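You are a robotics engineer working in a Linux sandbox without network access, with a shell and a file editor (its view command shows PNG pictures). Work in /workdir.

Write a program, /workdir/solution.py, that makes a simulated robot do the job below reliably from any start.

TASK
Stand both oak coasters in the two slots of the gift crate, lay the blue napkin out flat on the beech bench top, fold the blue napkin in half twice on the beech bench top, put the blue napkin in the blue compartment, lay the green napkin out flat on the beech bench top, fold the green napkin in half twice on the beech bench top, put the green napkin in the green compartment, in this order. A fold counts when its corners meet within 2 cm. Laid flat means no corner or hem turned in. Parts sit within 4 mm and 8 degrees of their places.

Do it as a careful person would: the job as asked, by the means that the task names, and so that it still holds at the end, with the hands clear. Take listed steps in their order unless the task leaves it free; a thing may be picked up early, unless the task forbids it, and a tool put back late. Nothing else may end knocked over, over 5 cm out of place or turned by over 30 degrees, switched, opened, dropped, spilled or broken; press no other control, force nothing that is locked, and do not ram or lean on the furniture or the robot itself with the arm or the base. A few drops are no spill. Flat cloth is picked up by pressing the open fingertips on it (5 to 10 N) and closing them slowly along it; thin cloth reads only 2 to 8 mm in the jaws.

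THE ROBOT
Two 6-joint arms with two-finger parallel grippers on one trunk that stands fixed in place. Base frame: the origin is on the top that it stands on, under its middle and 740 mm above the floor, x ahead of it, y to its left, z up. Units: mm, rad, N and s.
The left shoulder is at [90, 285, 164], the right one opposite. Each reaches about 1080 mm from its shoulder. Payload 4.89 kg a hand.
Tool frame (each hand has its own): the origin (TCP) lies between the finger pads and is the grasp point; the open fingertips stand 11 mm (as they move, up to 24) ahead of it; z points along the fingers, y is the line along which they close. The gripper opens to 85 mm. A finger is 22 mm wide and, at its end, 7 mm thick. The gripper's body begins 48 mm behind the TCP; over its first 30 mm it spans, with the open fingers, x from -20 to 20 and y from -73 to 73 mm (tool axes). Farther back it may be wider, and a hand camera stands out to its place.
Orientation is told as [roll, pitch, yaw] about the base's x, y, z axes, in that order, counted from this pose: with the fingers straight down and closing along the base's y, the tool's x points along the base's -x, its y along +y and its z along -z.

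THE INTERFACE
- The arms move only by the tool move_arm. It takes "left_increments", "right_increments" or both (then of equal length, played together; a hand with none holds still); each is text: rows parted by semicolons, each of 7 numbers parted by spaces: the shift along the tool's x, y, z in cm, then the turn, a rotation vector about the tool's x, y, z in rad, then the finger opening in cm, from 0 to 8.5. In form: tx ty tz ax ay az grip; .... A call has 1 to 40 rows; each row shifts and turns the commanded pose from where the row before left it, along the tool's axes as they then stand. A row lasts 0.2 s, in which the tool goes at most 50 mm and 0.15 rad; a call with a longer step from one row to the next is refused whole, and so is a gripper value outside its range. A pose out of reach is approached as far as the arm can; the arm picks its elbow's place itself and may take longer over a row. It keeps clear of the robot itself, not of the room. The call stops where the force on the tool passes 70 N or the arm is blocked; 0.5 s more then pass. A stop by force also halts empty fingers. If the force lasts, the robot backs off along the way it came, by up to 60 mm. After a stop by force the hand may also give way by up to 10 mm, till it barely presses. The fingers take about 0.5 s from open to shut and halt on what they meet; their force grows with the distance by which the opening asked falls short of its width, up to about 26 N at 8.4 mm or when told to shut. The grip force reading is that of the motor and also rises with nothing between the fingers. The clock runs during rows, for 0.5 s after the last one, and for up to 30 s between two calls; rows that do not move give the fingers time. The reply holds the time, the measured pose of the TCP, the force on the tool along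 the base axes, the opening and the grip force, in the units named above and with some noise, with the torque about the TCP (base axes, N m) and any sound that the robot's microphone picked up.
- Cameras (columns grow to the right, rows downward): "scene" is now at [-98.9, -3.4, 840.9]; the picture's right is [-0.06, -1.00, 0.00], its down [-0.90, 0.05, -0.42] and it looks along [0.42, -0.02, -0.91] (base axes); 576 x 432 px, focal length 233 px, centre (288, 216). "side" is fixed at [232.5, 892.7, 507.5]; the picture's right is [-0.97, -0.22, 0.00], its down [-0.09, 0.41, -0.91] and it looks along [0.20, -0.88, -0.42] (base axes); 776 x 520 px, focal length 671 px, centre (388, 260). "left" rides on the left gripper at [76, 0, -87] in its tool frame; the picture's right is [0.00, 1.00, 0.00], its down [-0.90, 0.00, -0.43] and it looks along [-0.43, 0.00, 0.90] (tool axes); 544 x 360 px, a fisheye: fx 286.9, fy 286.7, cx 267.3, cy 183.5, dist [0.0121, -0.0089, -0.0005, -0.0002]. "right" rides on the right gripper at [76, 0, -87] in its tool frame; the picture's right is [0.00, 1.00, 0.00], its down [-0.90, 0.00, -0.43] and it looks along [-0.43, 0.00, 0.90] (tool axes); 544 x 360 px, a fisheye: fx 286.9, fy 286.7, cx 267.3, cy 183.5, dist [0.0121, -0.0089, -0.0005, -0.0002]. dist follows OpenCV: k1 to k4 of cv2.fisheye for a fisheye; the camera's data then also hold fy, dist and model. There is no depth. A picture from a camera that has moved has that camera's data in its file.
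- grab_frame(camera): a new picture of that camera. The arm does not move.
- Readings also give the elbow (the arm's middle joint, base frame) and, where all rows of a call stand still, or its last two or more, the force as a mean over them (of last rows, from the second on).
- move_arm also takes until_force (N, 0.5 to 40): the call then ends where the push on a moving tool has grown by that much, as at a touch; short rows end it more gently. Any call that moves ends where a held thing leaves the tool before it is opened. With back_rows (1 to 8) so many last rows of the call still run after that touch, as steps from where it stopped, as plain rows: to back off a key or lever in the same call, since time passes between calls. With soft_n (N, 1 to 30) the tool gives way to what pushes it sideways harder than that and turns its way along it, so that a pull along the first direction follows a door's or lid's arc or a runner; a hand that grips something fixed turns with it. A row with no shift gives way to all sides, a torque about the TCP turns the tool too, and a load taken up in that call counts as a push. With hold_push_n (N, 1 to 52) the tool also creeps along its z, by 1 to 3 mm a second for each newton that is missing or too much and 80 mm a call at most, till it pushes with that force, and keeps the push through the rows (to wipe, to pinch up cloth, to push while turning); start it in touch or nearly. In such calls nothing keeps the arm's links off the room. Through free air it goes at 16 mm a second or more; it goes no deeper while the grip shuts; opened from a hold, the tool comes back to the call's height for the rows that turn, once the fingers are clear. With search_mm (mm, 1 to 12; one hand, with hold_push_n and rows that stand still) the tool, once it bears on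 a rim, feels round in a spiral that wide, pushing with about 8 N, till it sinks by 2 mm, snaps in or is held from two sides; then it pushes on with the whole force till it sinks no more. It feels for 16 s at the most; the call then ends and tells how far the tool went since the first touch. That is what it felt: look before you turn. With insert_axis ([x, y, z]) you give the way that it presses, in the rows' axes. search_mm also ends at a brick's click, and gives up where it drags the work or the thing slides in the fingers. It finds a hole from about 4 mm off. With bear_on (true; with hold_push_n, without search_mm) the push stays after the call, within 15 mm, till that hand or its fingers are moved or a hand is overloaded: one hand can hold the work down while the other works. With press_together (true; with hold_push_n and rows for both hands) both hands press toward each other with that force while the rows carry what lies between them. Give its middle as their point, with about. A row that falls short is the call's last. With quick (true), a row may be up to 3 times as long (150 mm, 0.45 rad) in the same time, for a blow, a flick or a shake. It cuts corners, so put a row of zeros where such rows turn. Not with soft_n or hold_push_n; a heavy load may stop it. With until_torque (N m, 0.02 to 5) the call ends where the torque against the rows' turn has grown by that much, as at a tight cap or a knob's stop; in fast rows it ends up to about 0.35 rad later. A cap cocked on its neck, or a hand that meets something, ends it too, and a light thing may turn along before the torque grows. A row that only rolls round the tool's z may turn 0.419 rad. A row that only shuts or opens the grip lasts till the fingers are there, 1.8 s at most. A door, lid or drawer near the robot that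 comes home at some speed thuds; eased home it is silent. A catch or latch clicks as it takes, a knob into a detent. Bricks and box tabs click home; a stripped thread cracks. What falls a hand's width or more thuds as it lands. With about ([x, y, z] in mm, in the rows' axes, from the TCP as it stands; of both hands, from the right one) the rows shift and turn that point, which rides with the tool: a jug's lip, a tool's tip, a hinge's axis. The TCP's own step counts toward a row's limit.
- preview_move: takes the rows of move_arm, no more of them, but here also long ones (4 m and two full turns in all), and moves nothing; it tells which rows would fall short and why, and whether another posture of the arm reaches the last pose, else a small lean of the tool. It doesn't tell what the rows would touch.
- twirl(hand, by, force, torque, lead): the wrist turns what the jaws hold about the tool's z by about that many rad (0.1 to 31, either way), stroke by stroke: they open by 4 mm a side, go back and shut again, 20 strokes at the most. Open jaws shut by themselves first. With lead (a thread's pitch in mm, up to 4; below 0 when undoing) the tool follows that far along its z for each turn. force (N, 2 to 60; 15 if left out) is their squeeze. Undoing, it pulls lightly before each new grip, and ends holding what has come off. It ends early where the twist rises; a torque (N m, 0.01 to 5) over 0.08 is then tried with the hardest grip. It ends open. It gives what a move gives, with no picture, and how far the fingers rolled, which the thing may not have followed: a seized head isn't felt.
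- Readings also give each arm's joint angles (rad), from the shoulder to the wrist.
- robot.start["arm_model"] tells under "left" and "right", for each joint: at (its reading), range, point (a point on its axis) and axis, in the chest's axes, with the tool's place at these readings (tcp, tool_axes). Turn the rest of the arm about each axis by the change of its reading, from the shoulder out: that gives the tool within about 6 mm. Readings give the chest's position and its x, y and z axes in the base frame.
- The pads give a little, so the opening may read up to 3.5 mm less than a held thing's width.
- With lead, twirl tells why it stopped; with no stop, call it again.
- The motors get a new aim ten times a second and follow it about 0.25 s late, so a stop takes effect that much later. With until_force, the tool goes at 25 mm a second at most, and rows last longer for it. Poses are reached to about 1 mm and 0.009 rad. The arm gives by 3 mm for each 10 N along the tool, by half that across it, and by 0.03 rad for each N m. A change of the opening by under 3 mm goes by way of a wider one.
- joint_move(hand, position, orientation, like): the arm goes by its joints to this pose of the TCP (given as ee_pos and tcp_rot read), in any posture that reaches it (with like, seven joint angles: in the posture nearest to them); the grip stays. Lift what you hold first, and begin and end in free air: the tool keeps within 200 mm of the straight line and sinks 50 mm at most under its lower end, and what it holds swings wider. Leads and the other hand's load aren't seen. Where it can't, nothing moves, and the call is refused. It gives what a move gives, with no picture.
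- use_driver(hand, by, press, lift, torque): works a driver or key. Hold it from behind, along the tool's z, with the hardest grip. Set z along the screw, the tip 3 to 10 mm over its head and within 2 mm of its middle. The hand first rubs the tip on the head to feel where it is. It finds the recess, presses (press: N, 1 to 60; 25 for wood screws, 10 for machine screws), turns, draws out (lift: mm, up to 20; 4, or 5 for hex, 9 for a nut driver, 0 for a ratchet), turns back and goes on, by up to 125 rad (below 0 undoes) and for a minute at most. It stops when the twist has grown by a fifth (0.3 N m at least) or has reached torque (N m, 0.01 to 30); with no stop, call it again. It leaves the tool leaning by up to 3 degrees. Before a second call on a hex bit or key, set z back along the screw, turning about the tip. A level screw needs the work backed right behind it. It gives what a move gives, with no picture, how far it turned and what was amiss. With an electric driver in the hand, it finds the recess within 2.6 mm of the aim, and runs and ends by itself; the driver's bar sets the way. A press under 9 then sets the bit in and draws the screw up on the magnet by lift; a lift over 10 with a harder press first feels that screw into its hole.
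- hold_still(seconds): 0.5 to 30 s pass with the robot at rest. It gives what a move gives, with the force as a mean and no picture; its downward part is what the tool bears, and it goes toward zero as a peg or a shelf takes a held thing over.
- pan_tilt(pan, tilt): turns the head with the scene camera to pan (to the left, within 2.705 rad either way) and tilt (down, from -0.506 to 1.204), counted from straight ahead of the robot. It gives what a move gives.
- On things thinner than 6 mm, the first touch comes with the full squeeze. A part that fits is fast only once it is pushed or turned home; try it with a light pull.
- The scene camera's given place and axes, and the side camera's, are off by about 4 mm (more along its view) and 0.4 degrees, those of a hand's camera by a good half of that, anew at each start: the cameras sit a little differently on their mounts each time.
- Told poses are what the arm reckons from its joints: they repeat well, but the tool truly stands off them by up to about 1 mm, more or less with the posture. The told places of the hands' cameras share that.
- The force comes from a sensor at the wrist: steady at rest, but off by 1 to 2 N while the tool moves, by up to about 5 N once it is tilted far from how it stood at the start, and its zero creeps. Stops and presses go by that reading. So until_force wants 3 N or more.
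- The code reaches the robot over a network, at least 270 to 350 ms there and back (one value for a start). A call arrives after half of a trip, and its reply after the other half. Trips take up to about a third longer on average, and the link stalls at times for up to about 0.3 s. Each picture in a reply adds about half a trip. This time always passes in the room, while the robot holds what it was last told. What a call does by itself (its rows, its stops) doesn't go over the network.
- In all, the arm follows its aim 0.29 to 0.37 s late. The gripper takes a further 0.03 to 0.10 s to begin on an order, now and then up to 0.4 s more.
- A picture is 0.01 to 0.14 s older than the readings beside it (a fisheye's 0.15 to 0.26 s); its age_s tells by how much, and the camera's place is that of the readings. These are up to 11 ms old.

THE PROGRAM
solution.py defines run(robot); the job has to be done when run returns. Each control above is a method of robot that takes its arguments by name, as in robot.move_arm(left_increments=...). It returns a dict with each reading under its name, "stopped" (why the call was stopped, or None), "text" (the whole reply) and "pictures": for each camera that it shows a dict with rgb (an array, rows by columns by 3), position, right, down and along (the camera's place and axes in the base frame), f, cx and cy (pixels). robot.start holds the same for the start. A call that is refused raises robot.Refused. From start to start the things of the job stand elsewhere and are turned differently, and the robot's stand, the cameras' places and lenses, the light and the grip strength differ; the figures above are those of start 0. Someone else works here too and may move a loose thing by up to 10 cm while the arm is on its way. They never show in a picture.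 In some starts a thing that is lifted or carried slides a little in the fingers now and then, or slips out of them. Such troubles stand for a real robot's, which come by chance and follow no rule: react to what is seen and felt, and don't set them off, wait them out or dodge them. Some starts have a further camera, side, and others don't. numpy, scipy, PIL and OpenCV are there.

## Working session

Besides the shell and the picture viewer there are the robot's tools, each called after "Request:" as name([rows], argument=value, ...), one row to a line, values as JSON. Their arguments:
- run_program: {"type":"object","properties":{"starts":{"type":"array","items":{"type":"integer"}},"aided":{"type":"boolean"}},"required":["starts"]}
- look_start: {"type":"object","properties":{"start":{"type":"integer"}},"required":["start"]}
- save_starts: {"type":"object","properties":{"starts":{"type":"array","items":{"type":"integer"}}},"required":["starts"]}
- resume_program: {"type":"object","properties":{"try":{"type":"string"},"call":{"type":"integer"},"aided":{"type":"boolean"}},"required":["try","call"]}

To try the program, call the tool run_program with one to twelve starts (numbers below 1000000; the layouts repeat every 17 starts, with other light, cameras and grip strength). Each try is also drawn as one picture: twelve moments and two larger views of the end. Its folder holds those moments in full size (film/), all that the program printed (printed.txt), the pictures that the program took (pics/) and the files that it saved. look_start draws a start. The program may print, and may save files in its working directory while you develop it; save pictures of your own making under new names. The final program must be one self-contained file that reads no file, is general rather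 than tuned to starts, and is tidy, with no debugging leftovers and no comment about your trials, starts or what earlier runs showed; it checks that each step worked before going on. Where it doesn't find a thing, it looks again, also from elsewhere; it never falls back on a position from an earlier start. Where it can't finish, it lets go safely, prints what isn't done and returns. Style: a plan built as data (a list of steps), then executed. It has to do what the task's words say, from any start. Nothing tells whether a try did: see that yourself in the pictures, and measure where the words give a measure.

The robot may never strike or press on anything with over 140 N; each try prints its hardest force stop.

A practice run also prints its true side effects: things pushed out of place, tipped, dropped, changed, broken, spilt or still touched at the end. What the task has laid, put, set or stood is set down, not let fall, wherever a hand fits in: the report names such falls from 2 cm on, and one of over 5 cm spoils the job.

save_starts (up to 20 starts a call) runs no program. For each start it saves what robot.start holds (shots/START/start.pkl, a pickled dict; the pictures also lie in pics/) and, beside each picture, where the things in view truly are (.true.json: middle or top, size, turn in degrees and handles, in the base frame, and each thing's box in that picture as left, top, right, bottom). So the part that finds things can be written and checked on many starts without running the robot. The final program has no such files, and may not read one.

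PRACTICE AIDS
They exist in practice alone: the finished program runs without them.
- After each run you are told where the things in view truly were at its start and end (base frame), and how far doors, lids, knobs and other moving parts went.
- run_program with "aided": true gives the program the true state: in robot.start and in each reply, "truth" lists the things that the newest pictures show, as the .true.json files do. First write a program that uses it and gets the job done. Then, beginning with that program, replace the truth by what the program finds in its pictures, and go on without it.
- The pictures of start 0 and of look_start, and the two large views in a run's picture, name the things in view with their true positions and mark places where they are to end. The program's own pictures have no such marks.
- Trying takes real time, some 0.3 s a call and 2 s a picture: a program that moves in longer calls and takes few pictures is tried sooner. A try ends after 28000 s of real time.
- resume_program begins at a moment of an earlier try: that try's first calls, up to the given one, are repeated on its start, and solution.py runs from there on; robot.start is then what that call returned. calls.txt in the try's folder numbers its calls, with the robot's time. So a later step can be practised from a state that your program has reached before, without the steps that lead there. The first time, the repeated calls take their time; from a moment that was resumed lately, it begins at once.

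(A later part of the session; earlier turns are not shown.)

Request:
run_program(starts=[168,169,170,171,172,173,174,175,176,177,178,179], aided=true)

```text
start 168: the program ran to its end; ended at 885 s after 374 calls; force stops 0; side effects: none; picture: runs/061_start168/film.png
truly, at the start (base frame, mm): oak coaster middle [435.0, 515.0, 53.0], turned 6.0 degrees; oak coaster middle [429.0, 571.0, 53.0], turned 6.0 degrees; blue napkin middle [455.0, -229.0, 21.0], its own corners [[453.0, -252.0, 1.0], [528.0, -247.0, 2.0], [520.0, -214.0, 9.0], [360.0, -195.0, 1.0]], 23% lying open; beech bench top top [325.0, 25.0, 0.0], turned -90.0 degrees; blue compartment top [475.0, -83.0, 6.0], turned 0.0 degrees; green napkin middle [485.0, 292.0, 19.0], its own corners [[486.0, 286.0, 1.0], [585.0, 287.0, 3.0], [528.0, 288.0, 51.0], [377.0, 304.0, 1.0]], 20% lying open; green compartment top [475.0, 133.0, 6.0], turned 0.0 degrees; light switch rocker middle [736.0, 350.0, 403.0], turned to 7.0 degrees (shut -7.0, open 7.0); coaster holder middle [432.0, 543.0, 12.0], turned 6.0 degrees; yellow t-shirt middle [271.0, 450.0, 33.0], its own corners (two of the hem, then the upper outer ends) [[306.0, 537.0, 2.0], [179.0, 436.0, 2.0], [253.0, 413.0, 1.0], [357.0, 489.0, 1.0]], the middle of its top edge [317.0, 379.0, 10.0], 21% lying open; plywood gift crate middle [475.0, 25.0, 18.0], turned 0.0 degrees; door lever middle [772.0, 761.0, 281.0], turned to -0.0 degrees (shut 0.0, open 40.0)
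truly, at the end (base frame, mm): oak coaster middle [473.0, 36.0, 51.0], turned 0.0 degrees; oak coaster middle [474.0, 12.0, 51.0], turned 0.0 degrees; blue napkin middle [469.0, -86.0, 10.0], its own corners [[527.0, -30.0, 9.0], [529.0, -31.0, 7.0], [521.0, -33.0, 20.0], [541.0, -35.0, 12.0]], 26% lying open; beech bench top top [325.0, 25.0, 0.0], turned -90.0 degrees; blue compartment top [475.0, -84.0, 6.0], turned 0.0 degrees; green napkin middle [229.0, 76.0, 2.0], its own corners [[103.0, -38.0, 8.0], [351.0, -56.0, 1.0], [359.0, 192.0, 2.0], [107.0, 198.0, 1.0]], 93% lying open; green compartment top [475.0, 132.0, 6.0], turned 0.0 degrees; red t-shirt middle [270.0, -401.0, 34.0], its own corners (two of the hem, then the upper outer ends) [[357.0, -436.0, 2.0], [258.0, -309.0, 2.0], [233.0, -384.0, 1.0], [309.0, -487.0, 1.0]], the middle of its top edge [200.0, -447.0, 10.0], 21% lying open; yellow t-shirt middle [271.0, 450.0, 33.0], its own corners (two of the hem, then the upper outer ends) [[306.0, 537.0, 2.0], [179.0, 436.0, 2.0], [253.0, 413.0, 1.0], [357.0, 489.0, 1.0]], the middle of its top edge [317.0, 379.0, 10.0], 21% lying open; folded teal t-shirt middle [522.0, -466.0, 30.0], turned -90.0 degrees; folded teal t-shirt middle [525.0, -464.0, 10.0], turned -91.0 degrees; coaster holder middle [432.0, 542.0, 12.0], turned 7.0 degrees; plywood gift crate middle [475.0, 24.0, 18.0], turned 0.0 degrees; light switch rocker middle [736.0, 350.0, 403.0], turned to 7.0 degrees (shut -7.0, open 7.0)
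truly, parts that move: light switch rocker turns from -7 (shut) to 7 (open) degrees: 7 at the start, 7 to 7 on the way, 7 at the end; door lever turns from 0 (shut) to 40 (open) degrees: -0 at the start, -0 to -0 on the way, -0 at the end
Not done: lay the green napkin out flat; fold the green napkin in half; fold the green napkin in half again; put the green napkin in its compartment

start 169: the program ran to its end; ended at 295 s after 152 calls; force stops 0; side effects: none; picture: runs/061_start169/film.png
truly, at the start (base frame, mm): oak coaster middle [509.0, 346.0, 53.0], turned -32.0 degrees; oak coaster middle [539.0, 394.0, 53.0], turned -32.0 degrees; blue napkin middle [455.0, -378.0, 21.0], its own corners [[453.0, -402.0, 1.0], [529.0, -397.0, 2.0], [520.0, -364.0, 9.0], [360.0, -345.0, 1.0]], 23% lying open; beech bench top top [325.0, -125.0, 0.0], turned -90.0 degrees; blue compartment top [475.0, -233.0, 6.0], turned 0.0 degrees; green napkin middle [505.0, 160.0, 17.0], its own corners [[509.0, 146.0, 4.0], [587.0, 144.0, 1.0], [554.0, 157.0, 63.0], [383.0, 181.0, 1.0]], 25% lying open; green compartment top [475.0, -17.0, 6.0], turned 0.0 degrees; light switch rocker middle [735.0, 200.0, 403.0], turned to 7.0 degrees (shut -7.0, open 7.0); coaster holder middle [524.0, 370.0, 12.0], turned -32.0 degrees; folded teal t-shirt middle [522.0, -616.0, 30.0], turned -89.0 degrees; folded teal t-shirt middle [525.0, -614.0, 10.0], turned -91.0 degrees; yellow t-shirt middle [270.0, 300.0, 33.0], its own corners (two of the hem, then the upper outer ends) [[306.0, 387.0, 2.0], [179.0, 286.0, 2.0], [253.0, 263.0, 1.0], [357.0, 339.0, 1.0]], the middle of its top edge [317.0, 230.0, 10.0], 21% lying open; door lever middle [772.0, 612.0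, 281.0], turned to -0.0 degrees (shut 0.0, open 40.0); plywood gift crate middle [475.0, -125.0, 18.0], turned 0.0 degrees
truly, at the end (base frame, mm): oak coaster middle [473.0, -138.0, 51.0], turned 0.0 degrees; oak coaster middle [483.0, -22.0, 11.0], turned 10.0 degrees; blue napkin middle [455.0, -378.0, 21.0], its own corners [[453.0, -402.0, 1.0], [529.0, -397.0, 2.0], [520.0, -364.0, 9.0], [360.0, -345.0, 1.0]], 23% lying open; beech bench top top [325.0, -125.0, 0.0], turned -90.0 degrees; blue compartment top [475.0, -233.0, 6.0], turned 0.0 degrees; green napkin middle [505.0, 160.0, 17.0], its own corners [[509.0, 146.0, 4.0], [587.0, 144.0, 1.0], [554.0, 157.0, 63.0], [383.0, 181.0, 1.0]], 25% lying open; green compartment top [475.0, -17.0, 6.0], turned 0.0 degrees; yellow t-shirt middle [270.0, 300.0, 33.0], its own corners (two of the hem, then the upper outer ends) [[306.0, 387.0, 2.0], [179.0, 286.0, 2.0], [253.0, 263.0, 1.0], [357.0, 339.0, 1.0]], the middle of its top edge [317.0, 230.0, 10.0], 21% lying open; coaster holder middle [523.0, 369.0, 12.0], turned -32.0 degrees; plywood gift crate middle [475.0, -125.0, 18.0], turned 0.0 degrees; red t-shirt middle [270.0, -551.0, 34.0], its own corners (two of the hem, then the upper outer ends) [[357.0, -586.0, 2.0], [258.0, -459.0, 2.0], [233.0, -534.0, 1.0], [309.0, -637.0, 1.0]], the middle of its top edge [200.0, -597.0, 10.0], 21% lying open; light switch rocker middle [735.0, 200.0, 403.0], turned to 7.0 degrees (shut -7.0, open 7.0)
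truly, parts that move: light switch rocker turns from -7 (shut) to 7 (open) degrees: 7 at the start, 7 to 7 on the way, 7 at the end; door lever turns from 0 (shut) to 40 (open) degrees: -0 at the start, -0 to -0 on the way, -0 at the end
Not done: stand a coaster in the left slot; look the bench over; lay the blue napkin out flat; fold the blue napkin in half; fold the blue napkin in half again; put the blue napkin in its compartment; lay the green napkin out flat; fold the green napkin in half; fold the green napkin in half again; put the green napkin in its compartment

start 170: the program ran to its end; ended at 713 s after 308 calls; force stops 0; side effects: none; picture: runs/061_start170/film.png
truly, at the start (base frame, mm): oak coaster middle [540.0, 388.0, 53.0], turned -8.0 degrees; oak coaster middle [549.0, 443.0, 53.0], turned -8.0 degrees; blue napkin middle [455.0, -279.0, 21.0], its own corners [[453.0, -302.0, 1.0], [528.0, -297.0, 2.0], [520.0, -264.0, 9.0], [360.0, -245.0, 1.0]], 23% lying open; beech bench top top [325.0, -25.0, 0.0], turned -90.0 degrees; blue compartment top [475.0, -133.0, 6.0], turned 0.0 degrees; green napkin middle [506.0, 270.0, 20.0], its own corners [[511.0, 256.0, 1.0], [577.0, 296.0, 19.0], [560.0, 266.0, 42.0], [428.0, 246.0, 6.0]], 19% lying open; green compartment top [475.0, 83.0, 6.0], turned 0.0 degrees; light switch rocker middle [736.0, 300.0, 403.0], turned to 7.0 degrees (shut -7.0, open 7.0); plywood gift crate middle [475.0, -25.0, 18.0], turned 0.0 degrees; coaster holder middle [545.0, 416.0, 12.0], turned -8.0 degrees; yellow t-shirt middle [271.0, 400.0, 33.0], its own corners (two of the hem, then the upper outer ends) [[306.0, 487.0, 2.0], [179.0, 386.0, 2.0], [253.0, 363.0, 1.0], [357.0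, 439.0, 1.0]], the middle of its top edge [317.0, 329.0, 10.0], 21% lying open; folded teal t-shirt middle [522.0, -516.0, 30.0], turned -90.0 degrees; folded teal t-shirt middle [525.0, -514.0, 10.0], turned -91.0 degrees
truly, at the end (base frame, mm): oak coaster middle [475.0, -12.0, 51.0], turned 0.0 degrees; oak coaster middle [473.0, -37.0, 51.0], turned 0.0 degrees; blue napkin middle [467.0, -129.0, 10.0], its own corners [[529.0, -70.0, 14.0], [534.0, -75.0, 7.0], [521.0, -71.0, 13.0], [526.0, -72.0, 16.0]], 26% lying open; beech bench top top [325.0, -25.0, 0.0], turned -90.0 degrees; blue compartment top [475.0, -133.0, 6.0], turned 0.0 degrees; green napkin middle [476.0, 89.0, 11.0], its own corners [[558.0, 146.0, 16.0], [550.0, 145.0, 19.0], [502.0, 158.0, 7.0], [502.0, 148.0, 8.0]], 29% lying open; green compartment top [475.0, 83.0, 6.0], turned 0.0 degrees; yellow t-shirt middle [271.0, 400.0, 33.0], its own corners (two of the hem, then the upper outer ends) [[306.0, 487.0, 2.0], [179.0, 386.0, 2.0], [253.0, 363.0, 1.0], [357.0, 439.0, 1.0]], the middle of its top edge [317.0, 329.0, 10.0], 21% lying open; red t-shirt middle [270.0, -451.0, 34.0], its own corners (two of the hem, then the upper outer ends) [[357.0, -486.0, 2.0], [258.0, -359.0, 2.0], [233.0, -434.0, 1.0], [309.0, -537.0, 1.0]], the middle of its top edge [200.0, -497.0, 10.0], 21% lying open; coaster holder middle [545.0, 416.0, 12.0], turned -8.0 degrees; folded teal t-shirt middle [522.0, -516.0, 30.0], turned -90.0 degrees; folded teal t-shirt middle [525.0, -514.0, 10.0], turned -91.0 degrees; plywood gift crate middle [475.0, -25.0, 18.0], turned 0.0 degrees; light switch rocker middle [736.0, 300.0, 403.0], turned to 7.0 degrees (shut -7.0, open 7.0)
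truly, parts that move: light switch rocker turns from -7 (shut) to 7 (open) degrees: 7 at the start, 7 to 7 on the way, 7 at the end; door lever turns from 0 (shut) to 40 (open) degrees: -0 at the start, -0 to -0 on the way, -0 at the end
All done.

start 171: the program ran to its end; ended at 786 s after 327 calls; force stops 0; side effects: none; picture: runs/061_start171/film.png
truly, at the start (base frame, mm): oak coaster middle [513.0, 430.0, 53.0], turned -33.0 degrees; oak coaster middle [543.0, 476.0, 53.0], turned -33.0 degrees; blue napkin middle [455.0, -279.0, 21.0], its own corners [[453.0, -302.0, 1.0], [528.0, -297.0, 2.0], [520.0, -264.0, 9.0], [360.0, -245.0, 1.0]], 23% lying open; beech bench top top [325.0, -25.0, 0.0], turned -90.0 degrees; blue compartment top [475.0, -133.0, 6.0], turned 0.0 degrees; green napkin middle [490.0, 257.0, 15.0], its own corners [[489.0, 247.0, 1.0], [571.0, 254.0, 7.0], [597.0, 279.0, 1.0], [371.0, 316.0, 2.0]], 35% lying open; green compartment top [475.0, 83.0, 6.0], turned 0.0 degrees; light switch rocker middle [736.0, 300.0, 403.0], turned to 7.0 degrees (shut -7.0, open 7.0); plywood gift crate middle [475.0, -25.0, 18.0], turned 0.0 degrees; coaster holder middle [528.0, 453.0, 12.0], turned -33.0 degrees; yellow t-shirt middle [271.0, 400.0, 33.0], its own corners (two of the hem, then the upper outer ends) [[306.0, 487.0, 2.0], [179.0, 386.0, 2.0], [253.0, 363.0, 1.0], [357.0, 439.0, 1.0]], the middle of its top edge [317.0, 329.0, 10.0], 21% lying open
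truly, at the end (base frame, mm): oak coaster middle [474.0, -13.0, 51.0], turned 0.0 degrees; oak coaster middle [475.0, -37.0, 51.0], turned 0.0 degrees; blue napkin middle [474.0, -142.0, 11.0], its own corners [[511.0, -217.0, 16.0], [510.0, -214.0, 18.0], [528.0, -202.0, 7.0], [516.0, -208.0, 7.0]], 25% lying open; beech bench top top [325.0, -25.0, 0.0], turned -90.0 degrees; blue compartment top [475.0, -134.0, 6.0], turned 0.0 degrees; green napkin middle [464.0, 82.0, 11.0], its own corners [[531.0, 132.0, 7.0], [525.0, 144.0, 12.0], [523.0, 141.0, 11.0], [515.0, 118.0, 10.0]], 25% lying open; green compartment top [475.0, 83.0, 6.0], turned 0.0 degrees; yellow t-shirt middle [271.0, 400.0, 33.0], its own corners (two of the hem, then the upper outer ends) [[306.0, 487.0, 2.0], [179.0, 386.0, 2.0], [253.0, 363.0, 1.0], [357.0, 439.0, 1.0]], the middle of its top edge [317.0, 329.0, 10.0], 21% lying open; red t-shirt middle [270.0, -451.0, 34.0], its own corners (two of the hem, then the upper outer ends) [[357.0, -486.0, 2.0], [258.0, -359.0, 2.0], [233.0, -434.0, 1.0], [309.0, -537.0, 1.0]], the middle of its top edge [200.0, -497.0, 10.0], 21% lying open; coaster holder middle [528.0, 453.0, 12.0], turned -33.0 degrees; folded teal t-shirt middle [522.0, -516.0, 30.0], turned -90.0 degrees; folded teal t-shirt middle [525.0, -514.0, 10.0], turned -91.0 degrees; plywood gift crate middle [475.0, -25.0, 18.0], turned 0.0 degrees; light switch rocker middle [736.0, 300.0, 403.0], turned to 7.0 degrees (shut -7.0, open 7.0)
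truly, parts that move: light switch rocker turns from -7 (shut) to 7 (open) degrees: 7 at the start, 7 to 7 on the way, 7 at the end; door lever turns from 0 (shut) to 40 (open) degrees: -0 at the start, -0 to -0 on the way, -0 at the end
All done.

start 172: the program ran to its end; ended at 875 s after 367 calls; force stops 2, the hardest at 70 N; side effects: none; picture: runs/061_start172/film.png
truly, at the start (base frame, mm): oak coaster middle [637.0, 383.0, 53.0], turned 27.0 degrees; oak coaster middle [612.0, 433.0, 53.0], turned 27.0 degrees; blue napkin middle [455.0, -278.0, 21.0], its own corners [[453.0, -302.0, 1.0], [529.0, -297.0, 2.0], [520.0, -264.0, 9.0], [360.0, -245.0, 1.0]], 23% lying open; beech bench top top [325.0, -25.0, 0.0], turned -90.0 degrees; blue compartment top [475.0, -133.0, 6.0], turned 0.0 degrees; green napkin middle [486.0, 285.0, 21.0], its own corners [[488.0, 272.0, 1.0], [562.0, 285.0, 2.0], [542.0, 269.0, 22.0], [404.0, 281.0, 2.0]], 19% lying open; green compartment top [475.0, 83.0, 6.0], turned 0.0 degrees; light switch rocker middle [735.0, 300.0, 403.0], turned to 7.0 degrees (shut -7.0, open 7.0); coaster holder middle [624.0, 408.0, 12.0], turned 27.0 degrees; plywood gift crate middle [475.0, -25.0, 18.0], turned 0.0 degrees; folded teal t-shirt middle [522.0, -516.0, 30.0], turned -89.0 degrees
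truly, at the end (base frame, mm): oak coaster middle [476.0, -12.0, 51.0], turned 0.0 degrees; oak coaster middle [477.0, -37.0, 51.0], turned 0.0 degrees; blue napkin middle [216.0, -84.0, 3.0], its own corners [[343.0, -178.0, 1.0], [110.0, -203.0, 1.0], [83.0, 20.0, 1.0], [329.0, 43.0, 5.0]], 88% lying open; beech bench top top [325.0, -25.0, 0.0], turned -90.0 degrees; blue compartment top [475.0, -133.0, 6.0], turned 0.0 degrees; green napkin middle [486.0, 285.0, 21.0], its own corners [[488.0, 272.0, 1.0], [562.0, 285.0, 2.0], [542.0, 269.0, 22.0], [404.0, 281.0, 2.0]], 19% lying open; green compartment top [475.0, 83.0, 6.0], turned 0.0 degrees; yellow t-shirt middle [270.0, 400.0, 33.0], its own corners (two of the hem, then the upper outer ends) [[306.0, 487.0, 2.0], [178.0, 386.0, 2.0], [253.0, 363.0, 1.0], [357.0, 439.0, 1.0]], the middle of its top edge [317.0, 330.0, 10.0], 21% lying open; red t-shirt middle [270.0, -451.0, 34.0], its own corners (two of the hem, then the upper outer ends) [[357.0, -486.0, 2.0], [258.0, -359.0, 2.0], [233.0, -434.0, 1.0], [309.0, -537.0, 1.0]], the middle of its top edge [200.0, -497.0, 10.0], 21% lying open; folded teal t-shirt middle [522.0, -516.0, 30.0], turned -89.0 degrees; folded teal t-shirt middle [525.0, -514.0, 10.0], turned -91.0 degrees; plywood gift crate middle [475.0, -25.0, 18.0], turned 0.0 degrees; light switch rocker middle [735.0, 300.0, 403.0], turned to 7.0 degrees (shut -7.0, open 7.0); coaster holder middle [623.0, 411.0, 12.0], turned 27.0 degrees
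truly, parts that move: light switch rocker turns from -7 (shut) to 7 (open) degrees: 7 at the start, 7 to 7 on the way, 7 at the end; door lever turns from 0 (shut) to 40 (open) degrees: -0 at the start, -0 to -0 on the way, -0 at the end
Not done: lay the blue napkin out flat; fold the blue napkin in half; fold the blue napkin in half again; put the blue napkin in its compartment; lay the green napkin out flat; fold the green napkin in half; fold the green napkin in half again; put the green napkin in its compartment

start 173: the program ran to its end; ended at 866 s after 368 calls; force stops 0; side effects: none; picture: runs/061_start173/film.png
truly, at the start (base frame, mm): oak coaster middle [473.0, 341.0, 53.0], turned -27.0 degrees; oak coaster middle [498.0, 391.0, 53.0], turned -27.0 degrees; blue napkin middle [455.0, -378.0, 21.0], its own corners [[453.0, -402.0, 1.0], [529.0, -397.0, 2.0], [520.0, -364.0, 9.0], [360.0, -345.0, 1.0]], 23% lying open; beech bench top top [325.0, -125.0, 0.0], turned -90.0 degrees; blue compartment top [475.0, -233.0, 6.0], turned 0.0 degrees; green napkin middle [488.0, 168.0, 20.0], its own corners [[496.0, 161.0, 1.0], [556.0, 159.0, 10.0], [562.0, 140.0, 1.0], [394.0, 210.0, 12.0]], 21% lying open; green compartment top [475.0, -17.0, 6.0], turned 0.0 degrees; light switch rocker middle [735.0, 200.0, 403.0], turned to 7.0 degrees (shut -7.0, open 7.0); plywood gift crate middle [475.0, -125.0, 18.0], turned 0.0 degrees; coaster holder middle [485.0, 366.0, 12.0], turned -27.0 degrees; folded teal t-shirt middle [522.0, -616.0, 30.0], turned -89.0 degrees
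truly, at the end (base frame, mm): oak coaster middle [474.0, -113.0, 51.0], turned 0.0 degrees; oak coaster middle [474.0, -137.0, 51.0], turned 0.0 degrees; blue napkin middle [487.0, -238.0, 10.0], its own corners [[541.0, -307.0, 16.0], [549.0, -297.0, 13.0], [537.0, -305.0, 7.0], [525.0, -303.0, 8.0]], 25% lying open; beech bench top top [325.0, -125.0, 0.0], turned -90.0 degrees; blue compartment top [475.0, -233.0, 6.0], turned 0.0 degrees; green napkin middle [228.0, -59.0, 3.0], its own corners [[101.0, -140.0, 1.0], [351.0, -184.0, 6.0], [354.0, 65.0, 1.0], [100.0, 61.0, 1.0]], 90% lying open; green compartment top [475.0, -17.0, 6.0], turned 0.0 degrees; yellow t-shirt middle [271.0, 299.0, 32.0], its own corners (two of the hem, then the upper outer ends) [[306.0, 387.0, 2.0], [179.0, 287.0, 2.0], [252.0, 262.0, 1.0], [357.0, 339.0, 1.0]], the middle of its top edge [317.0, 231.0, 7.0], 21% lying open; coaster holder middle [485.0, 366.0, 12.0], turned -27.0 degrees; plywood gift crate middle [475.0, -125.0, 18.0], turned 0.0 degrees; red t-shirt middle [270.0, -551.0, 34.0], its own corners (two of the hem, then the upper outer ends) [[357.0, -586.0, 2.0], [258.0, -459.0, 2.0], [233.0, -534.0, 1.0], [309.0, -637.0, 1.0]], the middle of its top edge [200.0, -597.0, 10.0], 21% lying open; light switch rocker middle [735.0, 200.0, 403.0], turned to 7.0 degrees (shut -7.0, open 7.0)
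truly, parts that move: light switch rocker turns from -7 (shut) to 7 (open) degrees: 7 at the start, 7 to 7 on the way, 7 at the end; door lever turns from 0 (shut) to 40 (open) degrees: -0 at the start, -0 to -0 on the way, -0 at the end
Not done: lay the green napkin out flat; fold the green napkin in half; fold the green napkin in half again; put the green napkin in its compartment

start 174: the program ran to its end; ended at 847 s after 348 calls; force stops 0; side effects: none; picture: runs/061_start174/film.png
truly, at the start (base frame, mm): oak coaster middle [464.0, 424.0, 53.0], turned -15.0 degrees; oak coaster middle [478.0, 478.0, 53.0], turned -15.0 degrees; blue napkin middle [455.0, -278.0, 21.0], its own corners [[453.0, -302.0, 1.0], [529.0, -297.0, 2.0], [520.0, -264.0, 9.0], [360.0, -245.0, 1.0]], 23% lying open; beech bench top top [325.0, -25.0, 0.0], turned -90.0 degrees; blue compartment top [475.0, -133.0, 6.0], turned 0.0 degrees; green napkin middle [470.0, 259.0, 15.0], its own corners [[475.0, 239.0, 1.0], [568.0, 272.0, 12.0], [528.0, 263.0, 48.0], [337.0, 266.0, 1.0]], 31% lying open; green compartment top [475.0, 83.0, 6.0], turned 0.0 degrees; plywood gift crate middle [475.0, -25.0, 18.0], turned 0.0 degrees; folded teal t-shirt middle [522.0, -516.0, 30.0], turned -89.0 degrees; folded teal t-shirt middle [525.0, -514.0, 10.0], turned -91.0 degrees; yellow t-shirt middle [271.0, 400.0, 33.0], its own corners (two of the hem, then the upper outer ends) [[306.0, 487.0, 2.0], [178.0, 386.0, 2.0], [253.0, 363.0, 1.0], [357.0, 439.0, 1.0]], the middle of its top edge [317.0, 330.0, 10.0], 21% lying open
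truly, at the end (base frame, mm): oak coaster middle [476.0, -13.0, 51.0], turned 0.0 degrees; oak coaster middle [474.0, -37.0, 51.0], turned 0.0 degrees; blue napkin middle [478.0, -134.0, 11.0], its own corners [[530.0, -198.0, 11.0], [514.0, -202.0, 18.0], [559.0, -167.0, 21.0], [535.0, -194.0, 11.0]], 27% lying open; beech bench top top [325.0, -25.0, 0.0], turned -90.0 degrees; blue compartment top [475.0, -133.0, 6.0], turned 0.0 degrees; green napkin middle [235.0, -61.0, 1.0], its own corners [[115.0, 60.0, 1.0], [103.0, -188.0, 1.0], [360.0, -186.0, 1.0], [356.0, 68.0, 1.0]], 99% lying open; green compartment top [475.0, 83.0, 6.0], turned 0.0 degrees; yellow t-shirt middle [270.0, 400.0, 33.0], its own corners (two of the hem, then the upper outer ends) [[306.0, 487.0, 2.0], [178.0, 386.0, 2.0], [253.0, 363.0, 1.0], [357.0, 439.0, 1.0]], the middle of its top edge [317.0, 330.0, 10.0], 21% lying open; red t-shirt middle [270.0, -451.0, 34.0], its own corners (two of the hem, then the upper outer ends) [[357.0, -486.0, 2.0], [258.0, -359.0, 2.0], [233.0, -434.0, 1.0], [309.0, -537.0, 1.0]], the middle of its top edge [200.0, -497.0, 10.0], 21% lying open; coaster holder middle [471.0, 451.0, 12.0], turned -15.0 degrees; folded teal t-shirt middle [522.0, -516.0, 30.0], turned -89.0 degrees; folded teal t-shirt middle [525.0, -514.0, 10.0], turned -91.0 degrees; plywood gift crate middle [475.0, -25.0, 18.0], turned 0.0 degrees; light switch rocker middle [735.0, 300.0, 403.0], turned to 7.0 degrees (shut -7.0, open 7.0)
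truly, parts that move: light switch rocker turns from -7 (shut) to 7 (open) degrees: 7 at the start, 7 to 7 on the way, 7 at the end; door lever turns from 0 (shut) to 40 (open) degrees: -0 at the start, -0 to -0 on the way, -0 at the end
Not done: lay the green napkin out flat; fold the green napkin in half; fold the green napkin in half again; put the green napkin in its compartment

start 175: the program ran to its end; ended at 863 s after 345 calls; force stops 0; side effects: none; picture: runs/061_start175/film.png
truly, at the start (base frame, mm): oak coaster middle [466.0, 464.0, 53.0], turned -16.0 degrees; oak coaster middle [481.0, 518.0, 53.0], turned -16.0 degrees; blue napkin middle [455.0, -229.0, 21.0], its own corners [[453.0, -252.0, 1.0], [528.0, -247.0, 2.0], [520.0, -214.0, 9.0], [360.0, -195.0, 1.0]], 23% lying open; beech bench top top [325.0, 25.0, 0.0], turned -90.0 degrees; blue compartment top [475.0, -83.0, 6.0], turned 0.0 degrees; green napkin middle [491.0, 287.0, 16.0], its own corners [[479.0, 252.0, 1.0], [568.0, 334.0, 1.0], [537.0, 300.0, 23.0], [394.0, 321.0, 1.0]], 29% lying open; green compartment top [475.0, 133.0, 6.0], turned 0.0 degrees; plywood gift crate middle [475.0, 25.0, 18.0], turned 0.0 degrees; door lever middle [772.0, 761.0, 281.0], turned to -0.0 degrees (shut 0.0, open 40.0); door middle [772.0, 1050.0, 259.0], turned to 0.0 degrees (shut 0.0, open 100.0); coaster holder middle [473.0, 491.0, 12.0], turned -16.0 degrees
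truly, at the end (base frame, mm): oak coaster middle [477.0, 37.0, 51.0], turned 0.0 degrees; oak coaster middle [473.0, 12.0, 51.0], turned 0.0 degrees; blue napkin middle [481.0, -75.0, 11.0], its own corners [[541.0, -134.0, 16.0], [531.0, -140.0, 8.0], [549.0, -129.0, 8.0], [546.0, -118.0, 10.0]], 26% lying open; beech bench top top [325.0, 25.0, 0.0], turned -90.0 degrees; blue compartment top [475.0, -84.0, 6.0], turned 0.0 degrees; green napkin middle [235.0, 46.0, 2.0], its own corners [[118.0, 180.0, 1.0], [366.0, 138.0, 6.0], [347.0, -93.0, 10.0], [108.0, -52.0, 1.0]], 90% lying open; green compartment top [475.0, 133.0, 6.0], turned 0.0 degrees; red t-shirt middle [270.0, -401.0, 34.0], its own corners (two of the hem, then the upper outer ends) [[357.0, -436.0, 2.0], [258.0, -309.0, 2.0], [233.0, -384.0, 1.0], [309.0, -487.0, 1.0]], the middle of its top edge [200.0, -447.0, 10.0], 21% lying open; yellow t-shirt middle [270.0, 451.0, 33.0], its own corners (two of the hem, then the upper outer ends) [[306.0, 537.0, 2.0], [179.0, 437.0, 2.0], [253.0, 413.0, 1.0], [357.0, 489.0, 1.0]], the middle of its top edge [317.0, 380.0, 11.0], 21% lying open; folded teal t-shirt middle [522.0, -466.0, 30.0], turned -90.0 degrees; coaster holder middle [473.0, 490.0, 12.0], turned -16.0 degrees; folded teal t-shirt middle [525.0, -464.0, 10.0], turned -91.0 degrees; plywood gift crate middle [475.0, 24.0, 18.0], turned 0.0 degrees; light switch rocker middle [736.0, 350.0, 403.0], turned to 7.0 degrees (shut -7.0, open 7.0)
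truly, parts that move: door lever turns from 0 (shut) to 40 (open) degrees: -0 at the start, -0 to -0 on the way, -0 at the end; door turns from 0 (shut) to 100 (open) degrees: 0 at the start, 0 to 0 on the way, 0 at the end; light switch rocker turns from -7 (shut) to 7 (open) degrees: 7 at the start, 7 to 7 on the way, 7 at the end
Not done: lay the green napkin out flat; fold the green napkin in half; fold the green napkin in half again; put the green napkin in its compartment

start 176: the program ran to its end; ended at 897 s after 361 calls; force stops 0; side effects: none; picture: runs/061_start176/film.png
truly, at the start (base frame, mm): oak coaster middle [492.0, 460.0, 53.0], turned 24.0 degrees; oak coaster middle [469.0, 512.0, 53.0], turned 24.0 degrees; blue napkin middle [455.0, -279.0, 21.0], its own corners [[453.0, -302.0, 1.0], [528.0, -297.0, 2.0], [520.0, -264.0, 9.0], [360.0, -245.0, 1.0]], 23% lying open; beech bench top top [325.0, -25.0, 0.0], turned -90.0 degrees; blue compartment top [475.0, -133.0, 6.0], turned 0.0 degrees; green napkin middle [494.0, 255.0, 18.0], its own corners [[499.0, 240.0, 1.0], [571.0, 270.0, 2.0], [562.0, 234.0, 27.0], [448.0, 218.0, 8.0]], 18% lying open; green compartment top [475.0, 83.0, 6.0], turned 0.0 degrees; light switch rocker middle [736.0, 300.0, 403.0], turned to 7.0 degrees (shut -7.0, open 7.0); coaster holder middle [481.0, 486.0, 12.0], turned 24.0 degrees; plywood gift crate middle [475.0, -25.0, 18.0], turned 0.0 degrees; yellow t-shirt middle [271.0, 400.0, 33.0], its own corners (two of the hem, then the upper outer ends) [[306.0, 487.0, 2.0], [179.0, 386.0, 2.0], [253.0, 363.0, 1.0], [357.0, 439.0, 1.0]], the middle of its top edge [317.0, 329.0, 10.0], 21% lying open
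truly, at the end (base frame, mm): oak coaster middle [477.0, -37.0, 51.0], turned 0.0 degrees; oak coaster middle [476.0, -13.0, 51.0], turned 0.0 degrees; blue napkin middle [478.0, -136.0, 10.0], its own corners [[520.0, -210.0, 17.0], [515.0, -211.0, 18.0], [542.0, -194.0, 7.0], [538.0, -189.0, 16.0]], 27% lying open; beech bench top top [325.0, -25.0, 0.0], turned -90.0 degrees; blue compartment top [475.0, -133.0, 6.0], turned 0.0 degrees; green napkin middle [311.0, -18.0, 4.0], its own corners [[366.0, -73.0, 2.0], [372.0, -82.0, 1.0], [375.0, -79.0, 3.0], [364.0, -75.0, 1.0]], 26% lying open; green compartment top [475.0, 83.0, 6.0], turned 0.0 degrees; yellow t-shirt middle [271.0, 400.0, 33.0], its own corners (two of the hem, then the upper outer ends) [[306.0, 487.0, 2.0], [179.0, 386.0, 2.0], [253.0, 363.0, 1.0], [357.0, 439.0, 1.0]], the middle of its top edge [317.0, 329.0, 10.0], 21% lying open; red t-shirt middle [270.0, -451.0, 34.0], its own corners (two of the hem, then the upper outer ends) [[357.0, -486.0, 2.0], [258.0, -359.0, 2.0], [233.0, -434.0, 1.0], [309.0, -537.0, 1.0]], the middle of its top edge [200.0, -497.0, 10.0], 21% lying open; coaster holder middle [480.0, 487.0, 12.0], turned 24.0 degrees; folded teal t-shirt middle [522.0, -516.0, 30.0], turned -90.0 degrees; folded teal t-shirt middle [525.0, -514.0, 10.0], turned -91.0 degrees; plywood gift crate middle [475.0, -25.0, 18.0], turned 0.0 degrees; light switch rocker middle [736.0, 300.0, 403.0], turned to 7.0 degrees (shut -7.0, open 7.0)
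truly, parts that move: light switch rocker turns from -7 (shut) to 7 (open) degrees: 7 at the start, 7 to 7 on the way, 7 at the end; door lever turns from 0 (shut) to 40 (open) degrees: -0 at the start, -0 to -0 on the way, -0 at the end
Not done: put the green napkin in its compartment

start 177: the program ran to its end; ended at 858 s after 368 calls; force stops 0; side effects: none; picture: runs/061_start177/film.png
truly, at the start (base frame, mm): oak coaster middle [607.0, 344.0, 53.0], turned -2.0 degrees; oak coaster middle [609.0, 400.0, 53.0], turned -2.0 degrees; blue napkin middle [455.0, -279.0, 21.0], its own corners [[453.0, -302.0, 1.0], [528.0, -297.0, 2.0], [520.0, -264.0, 9.0], [360.0, -245.0, 1.0]], 23% lying open; beech bench top top [325.0, -25.0, 0.0], turned -90.0 degrees; blue compartment top [475.0, -133.0, 6.0], turned 0.0 degrees; green napkin middle [478.0, 249.0, 13.0], its own corners [[502.0, 227.0, 1.0], [565.0, 269.0, 11.0], [560.0, 286.0, 4.0], [340.0, 278.0, 1.0]], 39% lying open; green compartment top [475.0, 83.0, 6.0], turned 0.0 degrees; light switch rocker middle [736.0, 300.0, 403.0], turned to 7.0 degrees (shut -7.0, open 7.0); coaster holder middle [608.0, 372.0, 12.0], turned -2.0 degrees; plywood gift crate middle [475.0, -25.0, 18.0], turned 0.0 degrees; folded teal t-shirt middle [522.0, -516.0, 30.0], turned -90.0 degrees; folded teal t-shirt middle [525.0, -514.0, 10.0], turned -91.0 degrees; yellow t-shirt middle [271.0, 400.0, 33.0], its own corners (two of the hem, then the upper outer ends) [[306.0, 487.0, 2.0], [179.0, 386.0, 2.0], [253.0, 363.0, 1.0], [357.0, 439.0, 1.0]], the middle of its top edge [317.0, 329.0, 10.0], 21% lying open
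truly, at the end (base frame, mm): oak coaster middle [477.0, -13.0, 51.0], turned 0.0 degrees; oak coaster middle [476.0, -38.0, 51.0], turned 0.0 degrees; blue napkin middle [470.0, -136.0, 11.0], its own corners [[526.0, -78.0, 7.0], [535.0, -78.0, 14.0], [517.0, -75.0, 17.0], [525.0, -79.0, 7.0]], 25% lying open; beech bench top top [325.0, -25.0, 0.0], turned -90.0 degrees; blue compartment top [475.0, -134.0, 6.0], turned 0.0 degrees; green napkin middle [169.0, -5.0, 4.0], its own corners [[309.0, 56.0, 5.0], [209.0, -172.0, 1.0], [210.0, -60.0, 1.0], [109.0, 128.0, 11.0]], 67% lying open; green compartment top [475.0, 83.0, 6.0], turned 0.0 degrees; yellow t-shirt middle [271.0, 400.0, 33.0], its own corners (two of the hem, then the upper outer ends) [[306.0, 487.0, 2.0], [179.0, 386.0, 2.0], [253.0, 363.0, 1.0], [357.0, 439.0, 1.0]], the middle of its top edge [317.0, 329.0, 10.0], 21% lying open; red t-shirt middle [270.0, -451.0, 34.0], its own corners (two of the hem, then the upper outer ends) [[357.0, -486.0, 2.0], [258.0, -359.0, 2.0], [233.0, -434.0, 1.0], [309.0, -537.0, 1.0]], the middle of its top edge [200.0, -497.0, 10.0], 21% lying open; folded teal t-shirt middle [522.0, -516.0, 30.0], turned -90.0 degrees; coaster holder middle [608.0, 372.0, 12.0], turned -2.0 degrees; folded teal t-shirt middle [525.0, -514.0, 10.0], turned -91.0 degrees; light switch rocker middle [736.0, 300.0, 403.0], turned to 7.0 degrees (shut -7.0, open 7.0); plywood gift crate middle [475.0, -26.0, 18.0], turned 0.0 degrees
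truly, parts that move: light switch rocker turns from -7 (shut) to 7 (open) degrees: 7 at the start, 7 to 7 on the way, 7 at the end; door lever turns from 0 (shut) to 40 (open) degrees: -0 at the start, -0 to -0 on the way, -0 at the end
Not done: lay the green napkin out flat; fold the green napkin in half; fold the green napkin in half again; put the green napkin in its compartment

start 178: the program ran to its end; ended at 872 s after 357 calls; force stops 0; side effects: none; picture: runs/061_start178/film.png
truly, at the start (base frame, mm): oak coaster middle [510.0, 306.0, 53.0], turned 0.0 degrees; oak coaster middle [511.0, 362.0, 53.0], turned 0.0 degrees; blue napkin middle [455.0, -379.0, 21.0], its own corners [[453.0, -402.0, 1.0], [528.0, -397.0, 2.0], [520.0, -364.0, 9.0], [360.0, -345.0, 1.0]], 23% lying open; beech bench top top [325.0, -125.0, 0.0], turned -90.0 degrees; blue compartment top [475.0, -233.0, 6.0], turned 0.0 degrees; green napkin middle [479.0, 169.0, 22.0], its own corners [[479.0, 156.0, 2.0], [544.0, 190.0, 21.0], [539.0, 153.0, 41.0], [401.0, 159.0, 3.0]], 17% lying open; green compartment top [475.0, -17.0, 6.0], turned 0.0 degrees; light switch rocker middle [736.0, 200.0, 403.0], turned to 7.0 degrees (shut -7.0, open 7.0); plywood gift crate middle [475.0, -125.0, 18.0], turned 0.0 degrees; coaster holder middle [510.0, 334.0, 12.0], turned 0.0 degrees; yellow t-shirt middle [271.0, 300.0, 33.0], its own corners (two of the hem, then the upper outer ends) [[306.0, 387.0, 2.0], [179.0, 286.0, 2.0], [253.0, 263.0, 1.0], [357.0, 339.0, 1.0]], the middle of its top edge [317.0, 229.0, 10.0], 21% lying open
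truly, at the end (base frame, mm): oak coaster middle [474.0, -113.0, 51.0], turned 0.0 degrees; oak coaster middle [473.0, -138.0, 51.0], turned 0.0 degrees; blue napkin middle [471.0, -238.0, 11.0], its own corners [[532.0, -300.0, 7.0], [519.0, -304.0, 17.0], [527.0, -298.0, 7.0], [521.0, -299.0, 12.0]], 25% lying open; beech bench top top [325.0, -125.0, 0.0], turned -90.0 degrees; blue compartment top [475.0, -234.0, 6.0], turned 0.0 degrees; green napkin middle [148.0, 21.0, 7.0], its own corners [[274.0, 16.0, 8.0], [78.0, 128.0, 1.0], [217.0, 68.0, 8.0], [113.0, -135.0, 17.0]], 44% lying open; green compartment top [475.0, -17.0, 6.0], turned 0.0 degrees; yellow t-shirt middle [271.0, 300.0, 33.0], its own corners (two of the hem, then the upper outer ends) [[306.0, 387.0, 2.0], [179.0, 286.0, 2.0], [253.0, 263.0, 1.0], [357.0, 339.0, 1.0]], the middle of its top edge [317.0, 229.0, 10.0], 21% lying open; coaster holder middle [510.0, 334.0, 12.0], turned 0.0 degrees; plywood gift crate middle [475.0, -126.0, 18.0], turned 0.0 degrees; red t-shirt middle [270.0, -551.0, 34.0], its own corners (two of the hem, then the upper outer ends) [[357.0, -586.0, 2.0], [258.0, -459.0, 2.0], [233.0, -534.0, 1.0], [309.0, -637.0, 1.0]], the middle of its top edge [200.0, -597.0, 10.0], 21% lying open; light switch rocker middle [736.0, 200.0, 403.0], turned to 7.0 degrees (shut -7.0, open 7.0)
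truly, parts that move: light switch rocker turns from -7 (shut) to 7 (open) degrees: 7 at the start, 7 to 7 on the way, 7 at the end; door lever turns from 0 (shut) to 40 (open) degrees: -0 at the start, -0 to -0 on the way, -0 at the end
Not done: lay the green napkin out flat; fold the green napkin in half; fold the green napkin in half again; put the green napkin in its compartment

start 179: the program ran to its end; ended at 770 s after 312 calls; force stops 0; side effects: none; picture: runs/061_start179/film.png
truly, at the start (base frame, mm): oak coaster middle [468.0, 382.0, 53.0], turned -5.0 degrees; oak coaster middle [473.0, 438.0, 53.0], turned -5.0 degrees; blue napkin middle [455.0, -279.0, 21.0], its own corners [[453.0, -302.0, 1.0], [528.0, -297.0, 2.0], [520.0, -264.0, 9.0], [360.0, -245.0, 1.0]], 23% lying open; beech bench top top [325.0, -25.0, 0.0], turned -90.0 degrees; blue compartment top [475.0, -133.0, 6.0], turned 0.0 degrees; green napkin middle [489.0, 275.0, 16.0], its own corners [[471.0, 253.0, 10.0], [571.0, 287.0, 3.0], [556.0, 305.0, 6.0], [357.0, 273.0, 2.0]], 31% lying open; green compartment top [475.0, 83.0, 6.0], turned 0.0 degrees; light switch rocker middle [736.0, 300.0, 403.0], turned to 7.0 degrees (shut -7.0, open 7.0); plywood gift crate middle [475.0, -25.0, 18.0], turned 0.0 degrees; coaster holder middle [470.0, 410.0, 12.0], turned -5.0 degrees; yellow t-shirt middle [271.0, 400.0, 33.0], its own corners (two of the hem, then the upper outer ends) [[306.0, 487.0, 2.0], [179.0, 386.0, 2.0], [253.0, 363.0, 1.0], [357.0, 439.0, 1.0]], the middle of its top edge [317.0, 329.0, 10.0], 21% lying open; folded teal t-shirt middle [522.0, -516.0, 30.0], turned -90.0 degrees; folded teal t-shirt middle [525.0, -514.0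, 10.0], turned -91.0 degrees; red t-shirt middle [270.0, -451.0, 34.0], its own corners (two of the hem, then the upper outer ends) [[357.0, -486.0, 2.0], [258.0, -359.0, 2.0], [233.0, -434.0, 1.0], [309.0, -537.0, 1.0]], the middle of its top edge [200.0, -497.0, 10.0], 21% lying open
truly, at the end (base frame, mm): oak coaster middle [477.0, -12.0, 51.0], turned 0.0 degrees; oak coaster middle [475.0, -37.0, 51.0], turned 0.0 degrees; blue napkin middle [467.0, -138.0, 10.0], its own corners [[527.0, -197.0, 15.0], [524.0, -195.0, 15.0], [531.0, -192.0, 7.0], [530.0, -196.0, 8.0]], 24% lying open; beech bench top top [325.0, -25.0, 0.0], turned -90.0 degrees; blue compartment top [475.0, -133.0, 6.0], turned 0.0 degrees; green napkin middle [471.0, 83.0, 11.0], its own corners [[545.0, 137.0, 9.0], [518.0, 133.0, 14.0], [527.0, 135.0, 21.0], [537.0, 122.0, 17.0]], 24% lying open; green compartment top [475.0, 83.0, 6.0], turned 0.0 degrees; yellow t-shirt middle [271.0, 400.0, 33.0], its own corners (two of the hem, then the upper outer ends) [[306.0, 487.0, 2.0], [179.0, 386.0, 2.0], [253.0, 363.0, 1.0], [357.0, 439.0, 1.0]], the middle of its top edge [317.0, 329.0, 10.0], 21% lying open; red t-shirt middle [270.0, -451.0, 34.0], its own corners (two of the hem, then the upper outer ends) [[357.0, -486.0, 2.0], [258.0, -359.0, 2.0], [233.0, -434.0, 1.0], [309.0, -537.0, 1.0]], the middle of its top edge [200.0, -497.0, 10.0], 21% lying open; coaster holder middle [470.0, 412.0, 12.0], turned -5.0 degrees; folded teal t-shirt middle [522.0, -516.0, 30.0], turned -90.0 degrees; folded teal t-shirt middle [525.0, -514.0, 10.0], turned -91.0 degrees; plywood gift crate middle [475.0, -25.0, 18.0], turned 0.0 degrees; light switch rocker middle [736.0, 300.0, 403.0],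 turned to 7.0 degrees (shut -7.0, open 7.0)
truly, parts that move: light switch rocker turns from -7 (shut) to 7 (open) degrees: 7 at the start, 7 to 7 on the way, 7 at the end; door lever turns from 0 (shut) to 40 (open) degrees: -0 at the start, -0 to -0 on the way, -0 at the end
All done.
```

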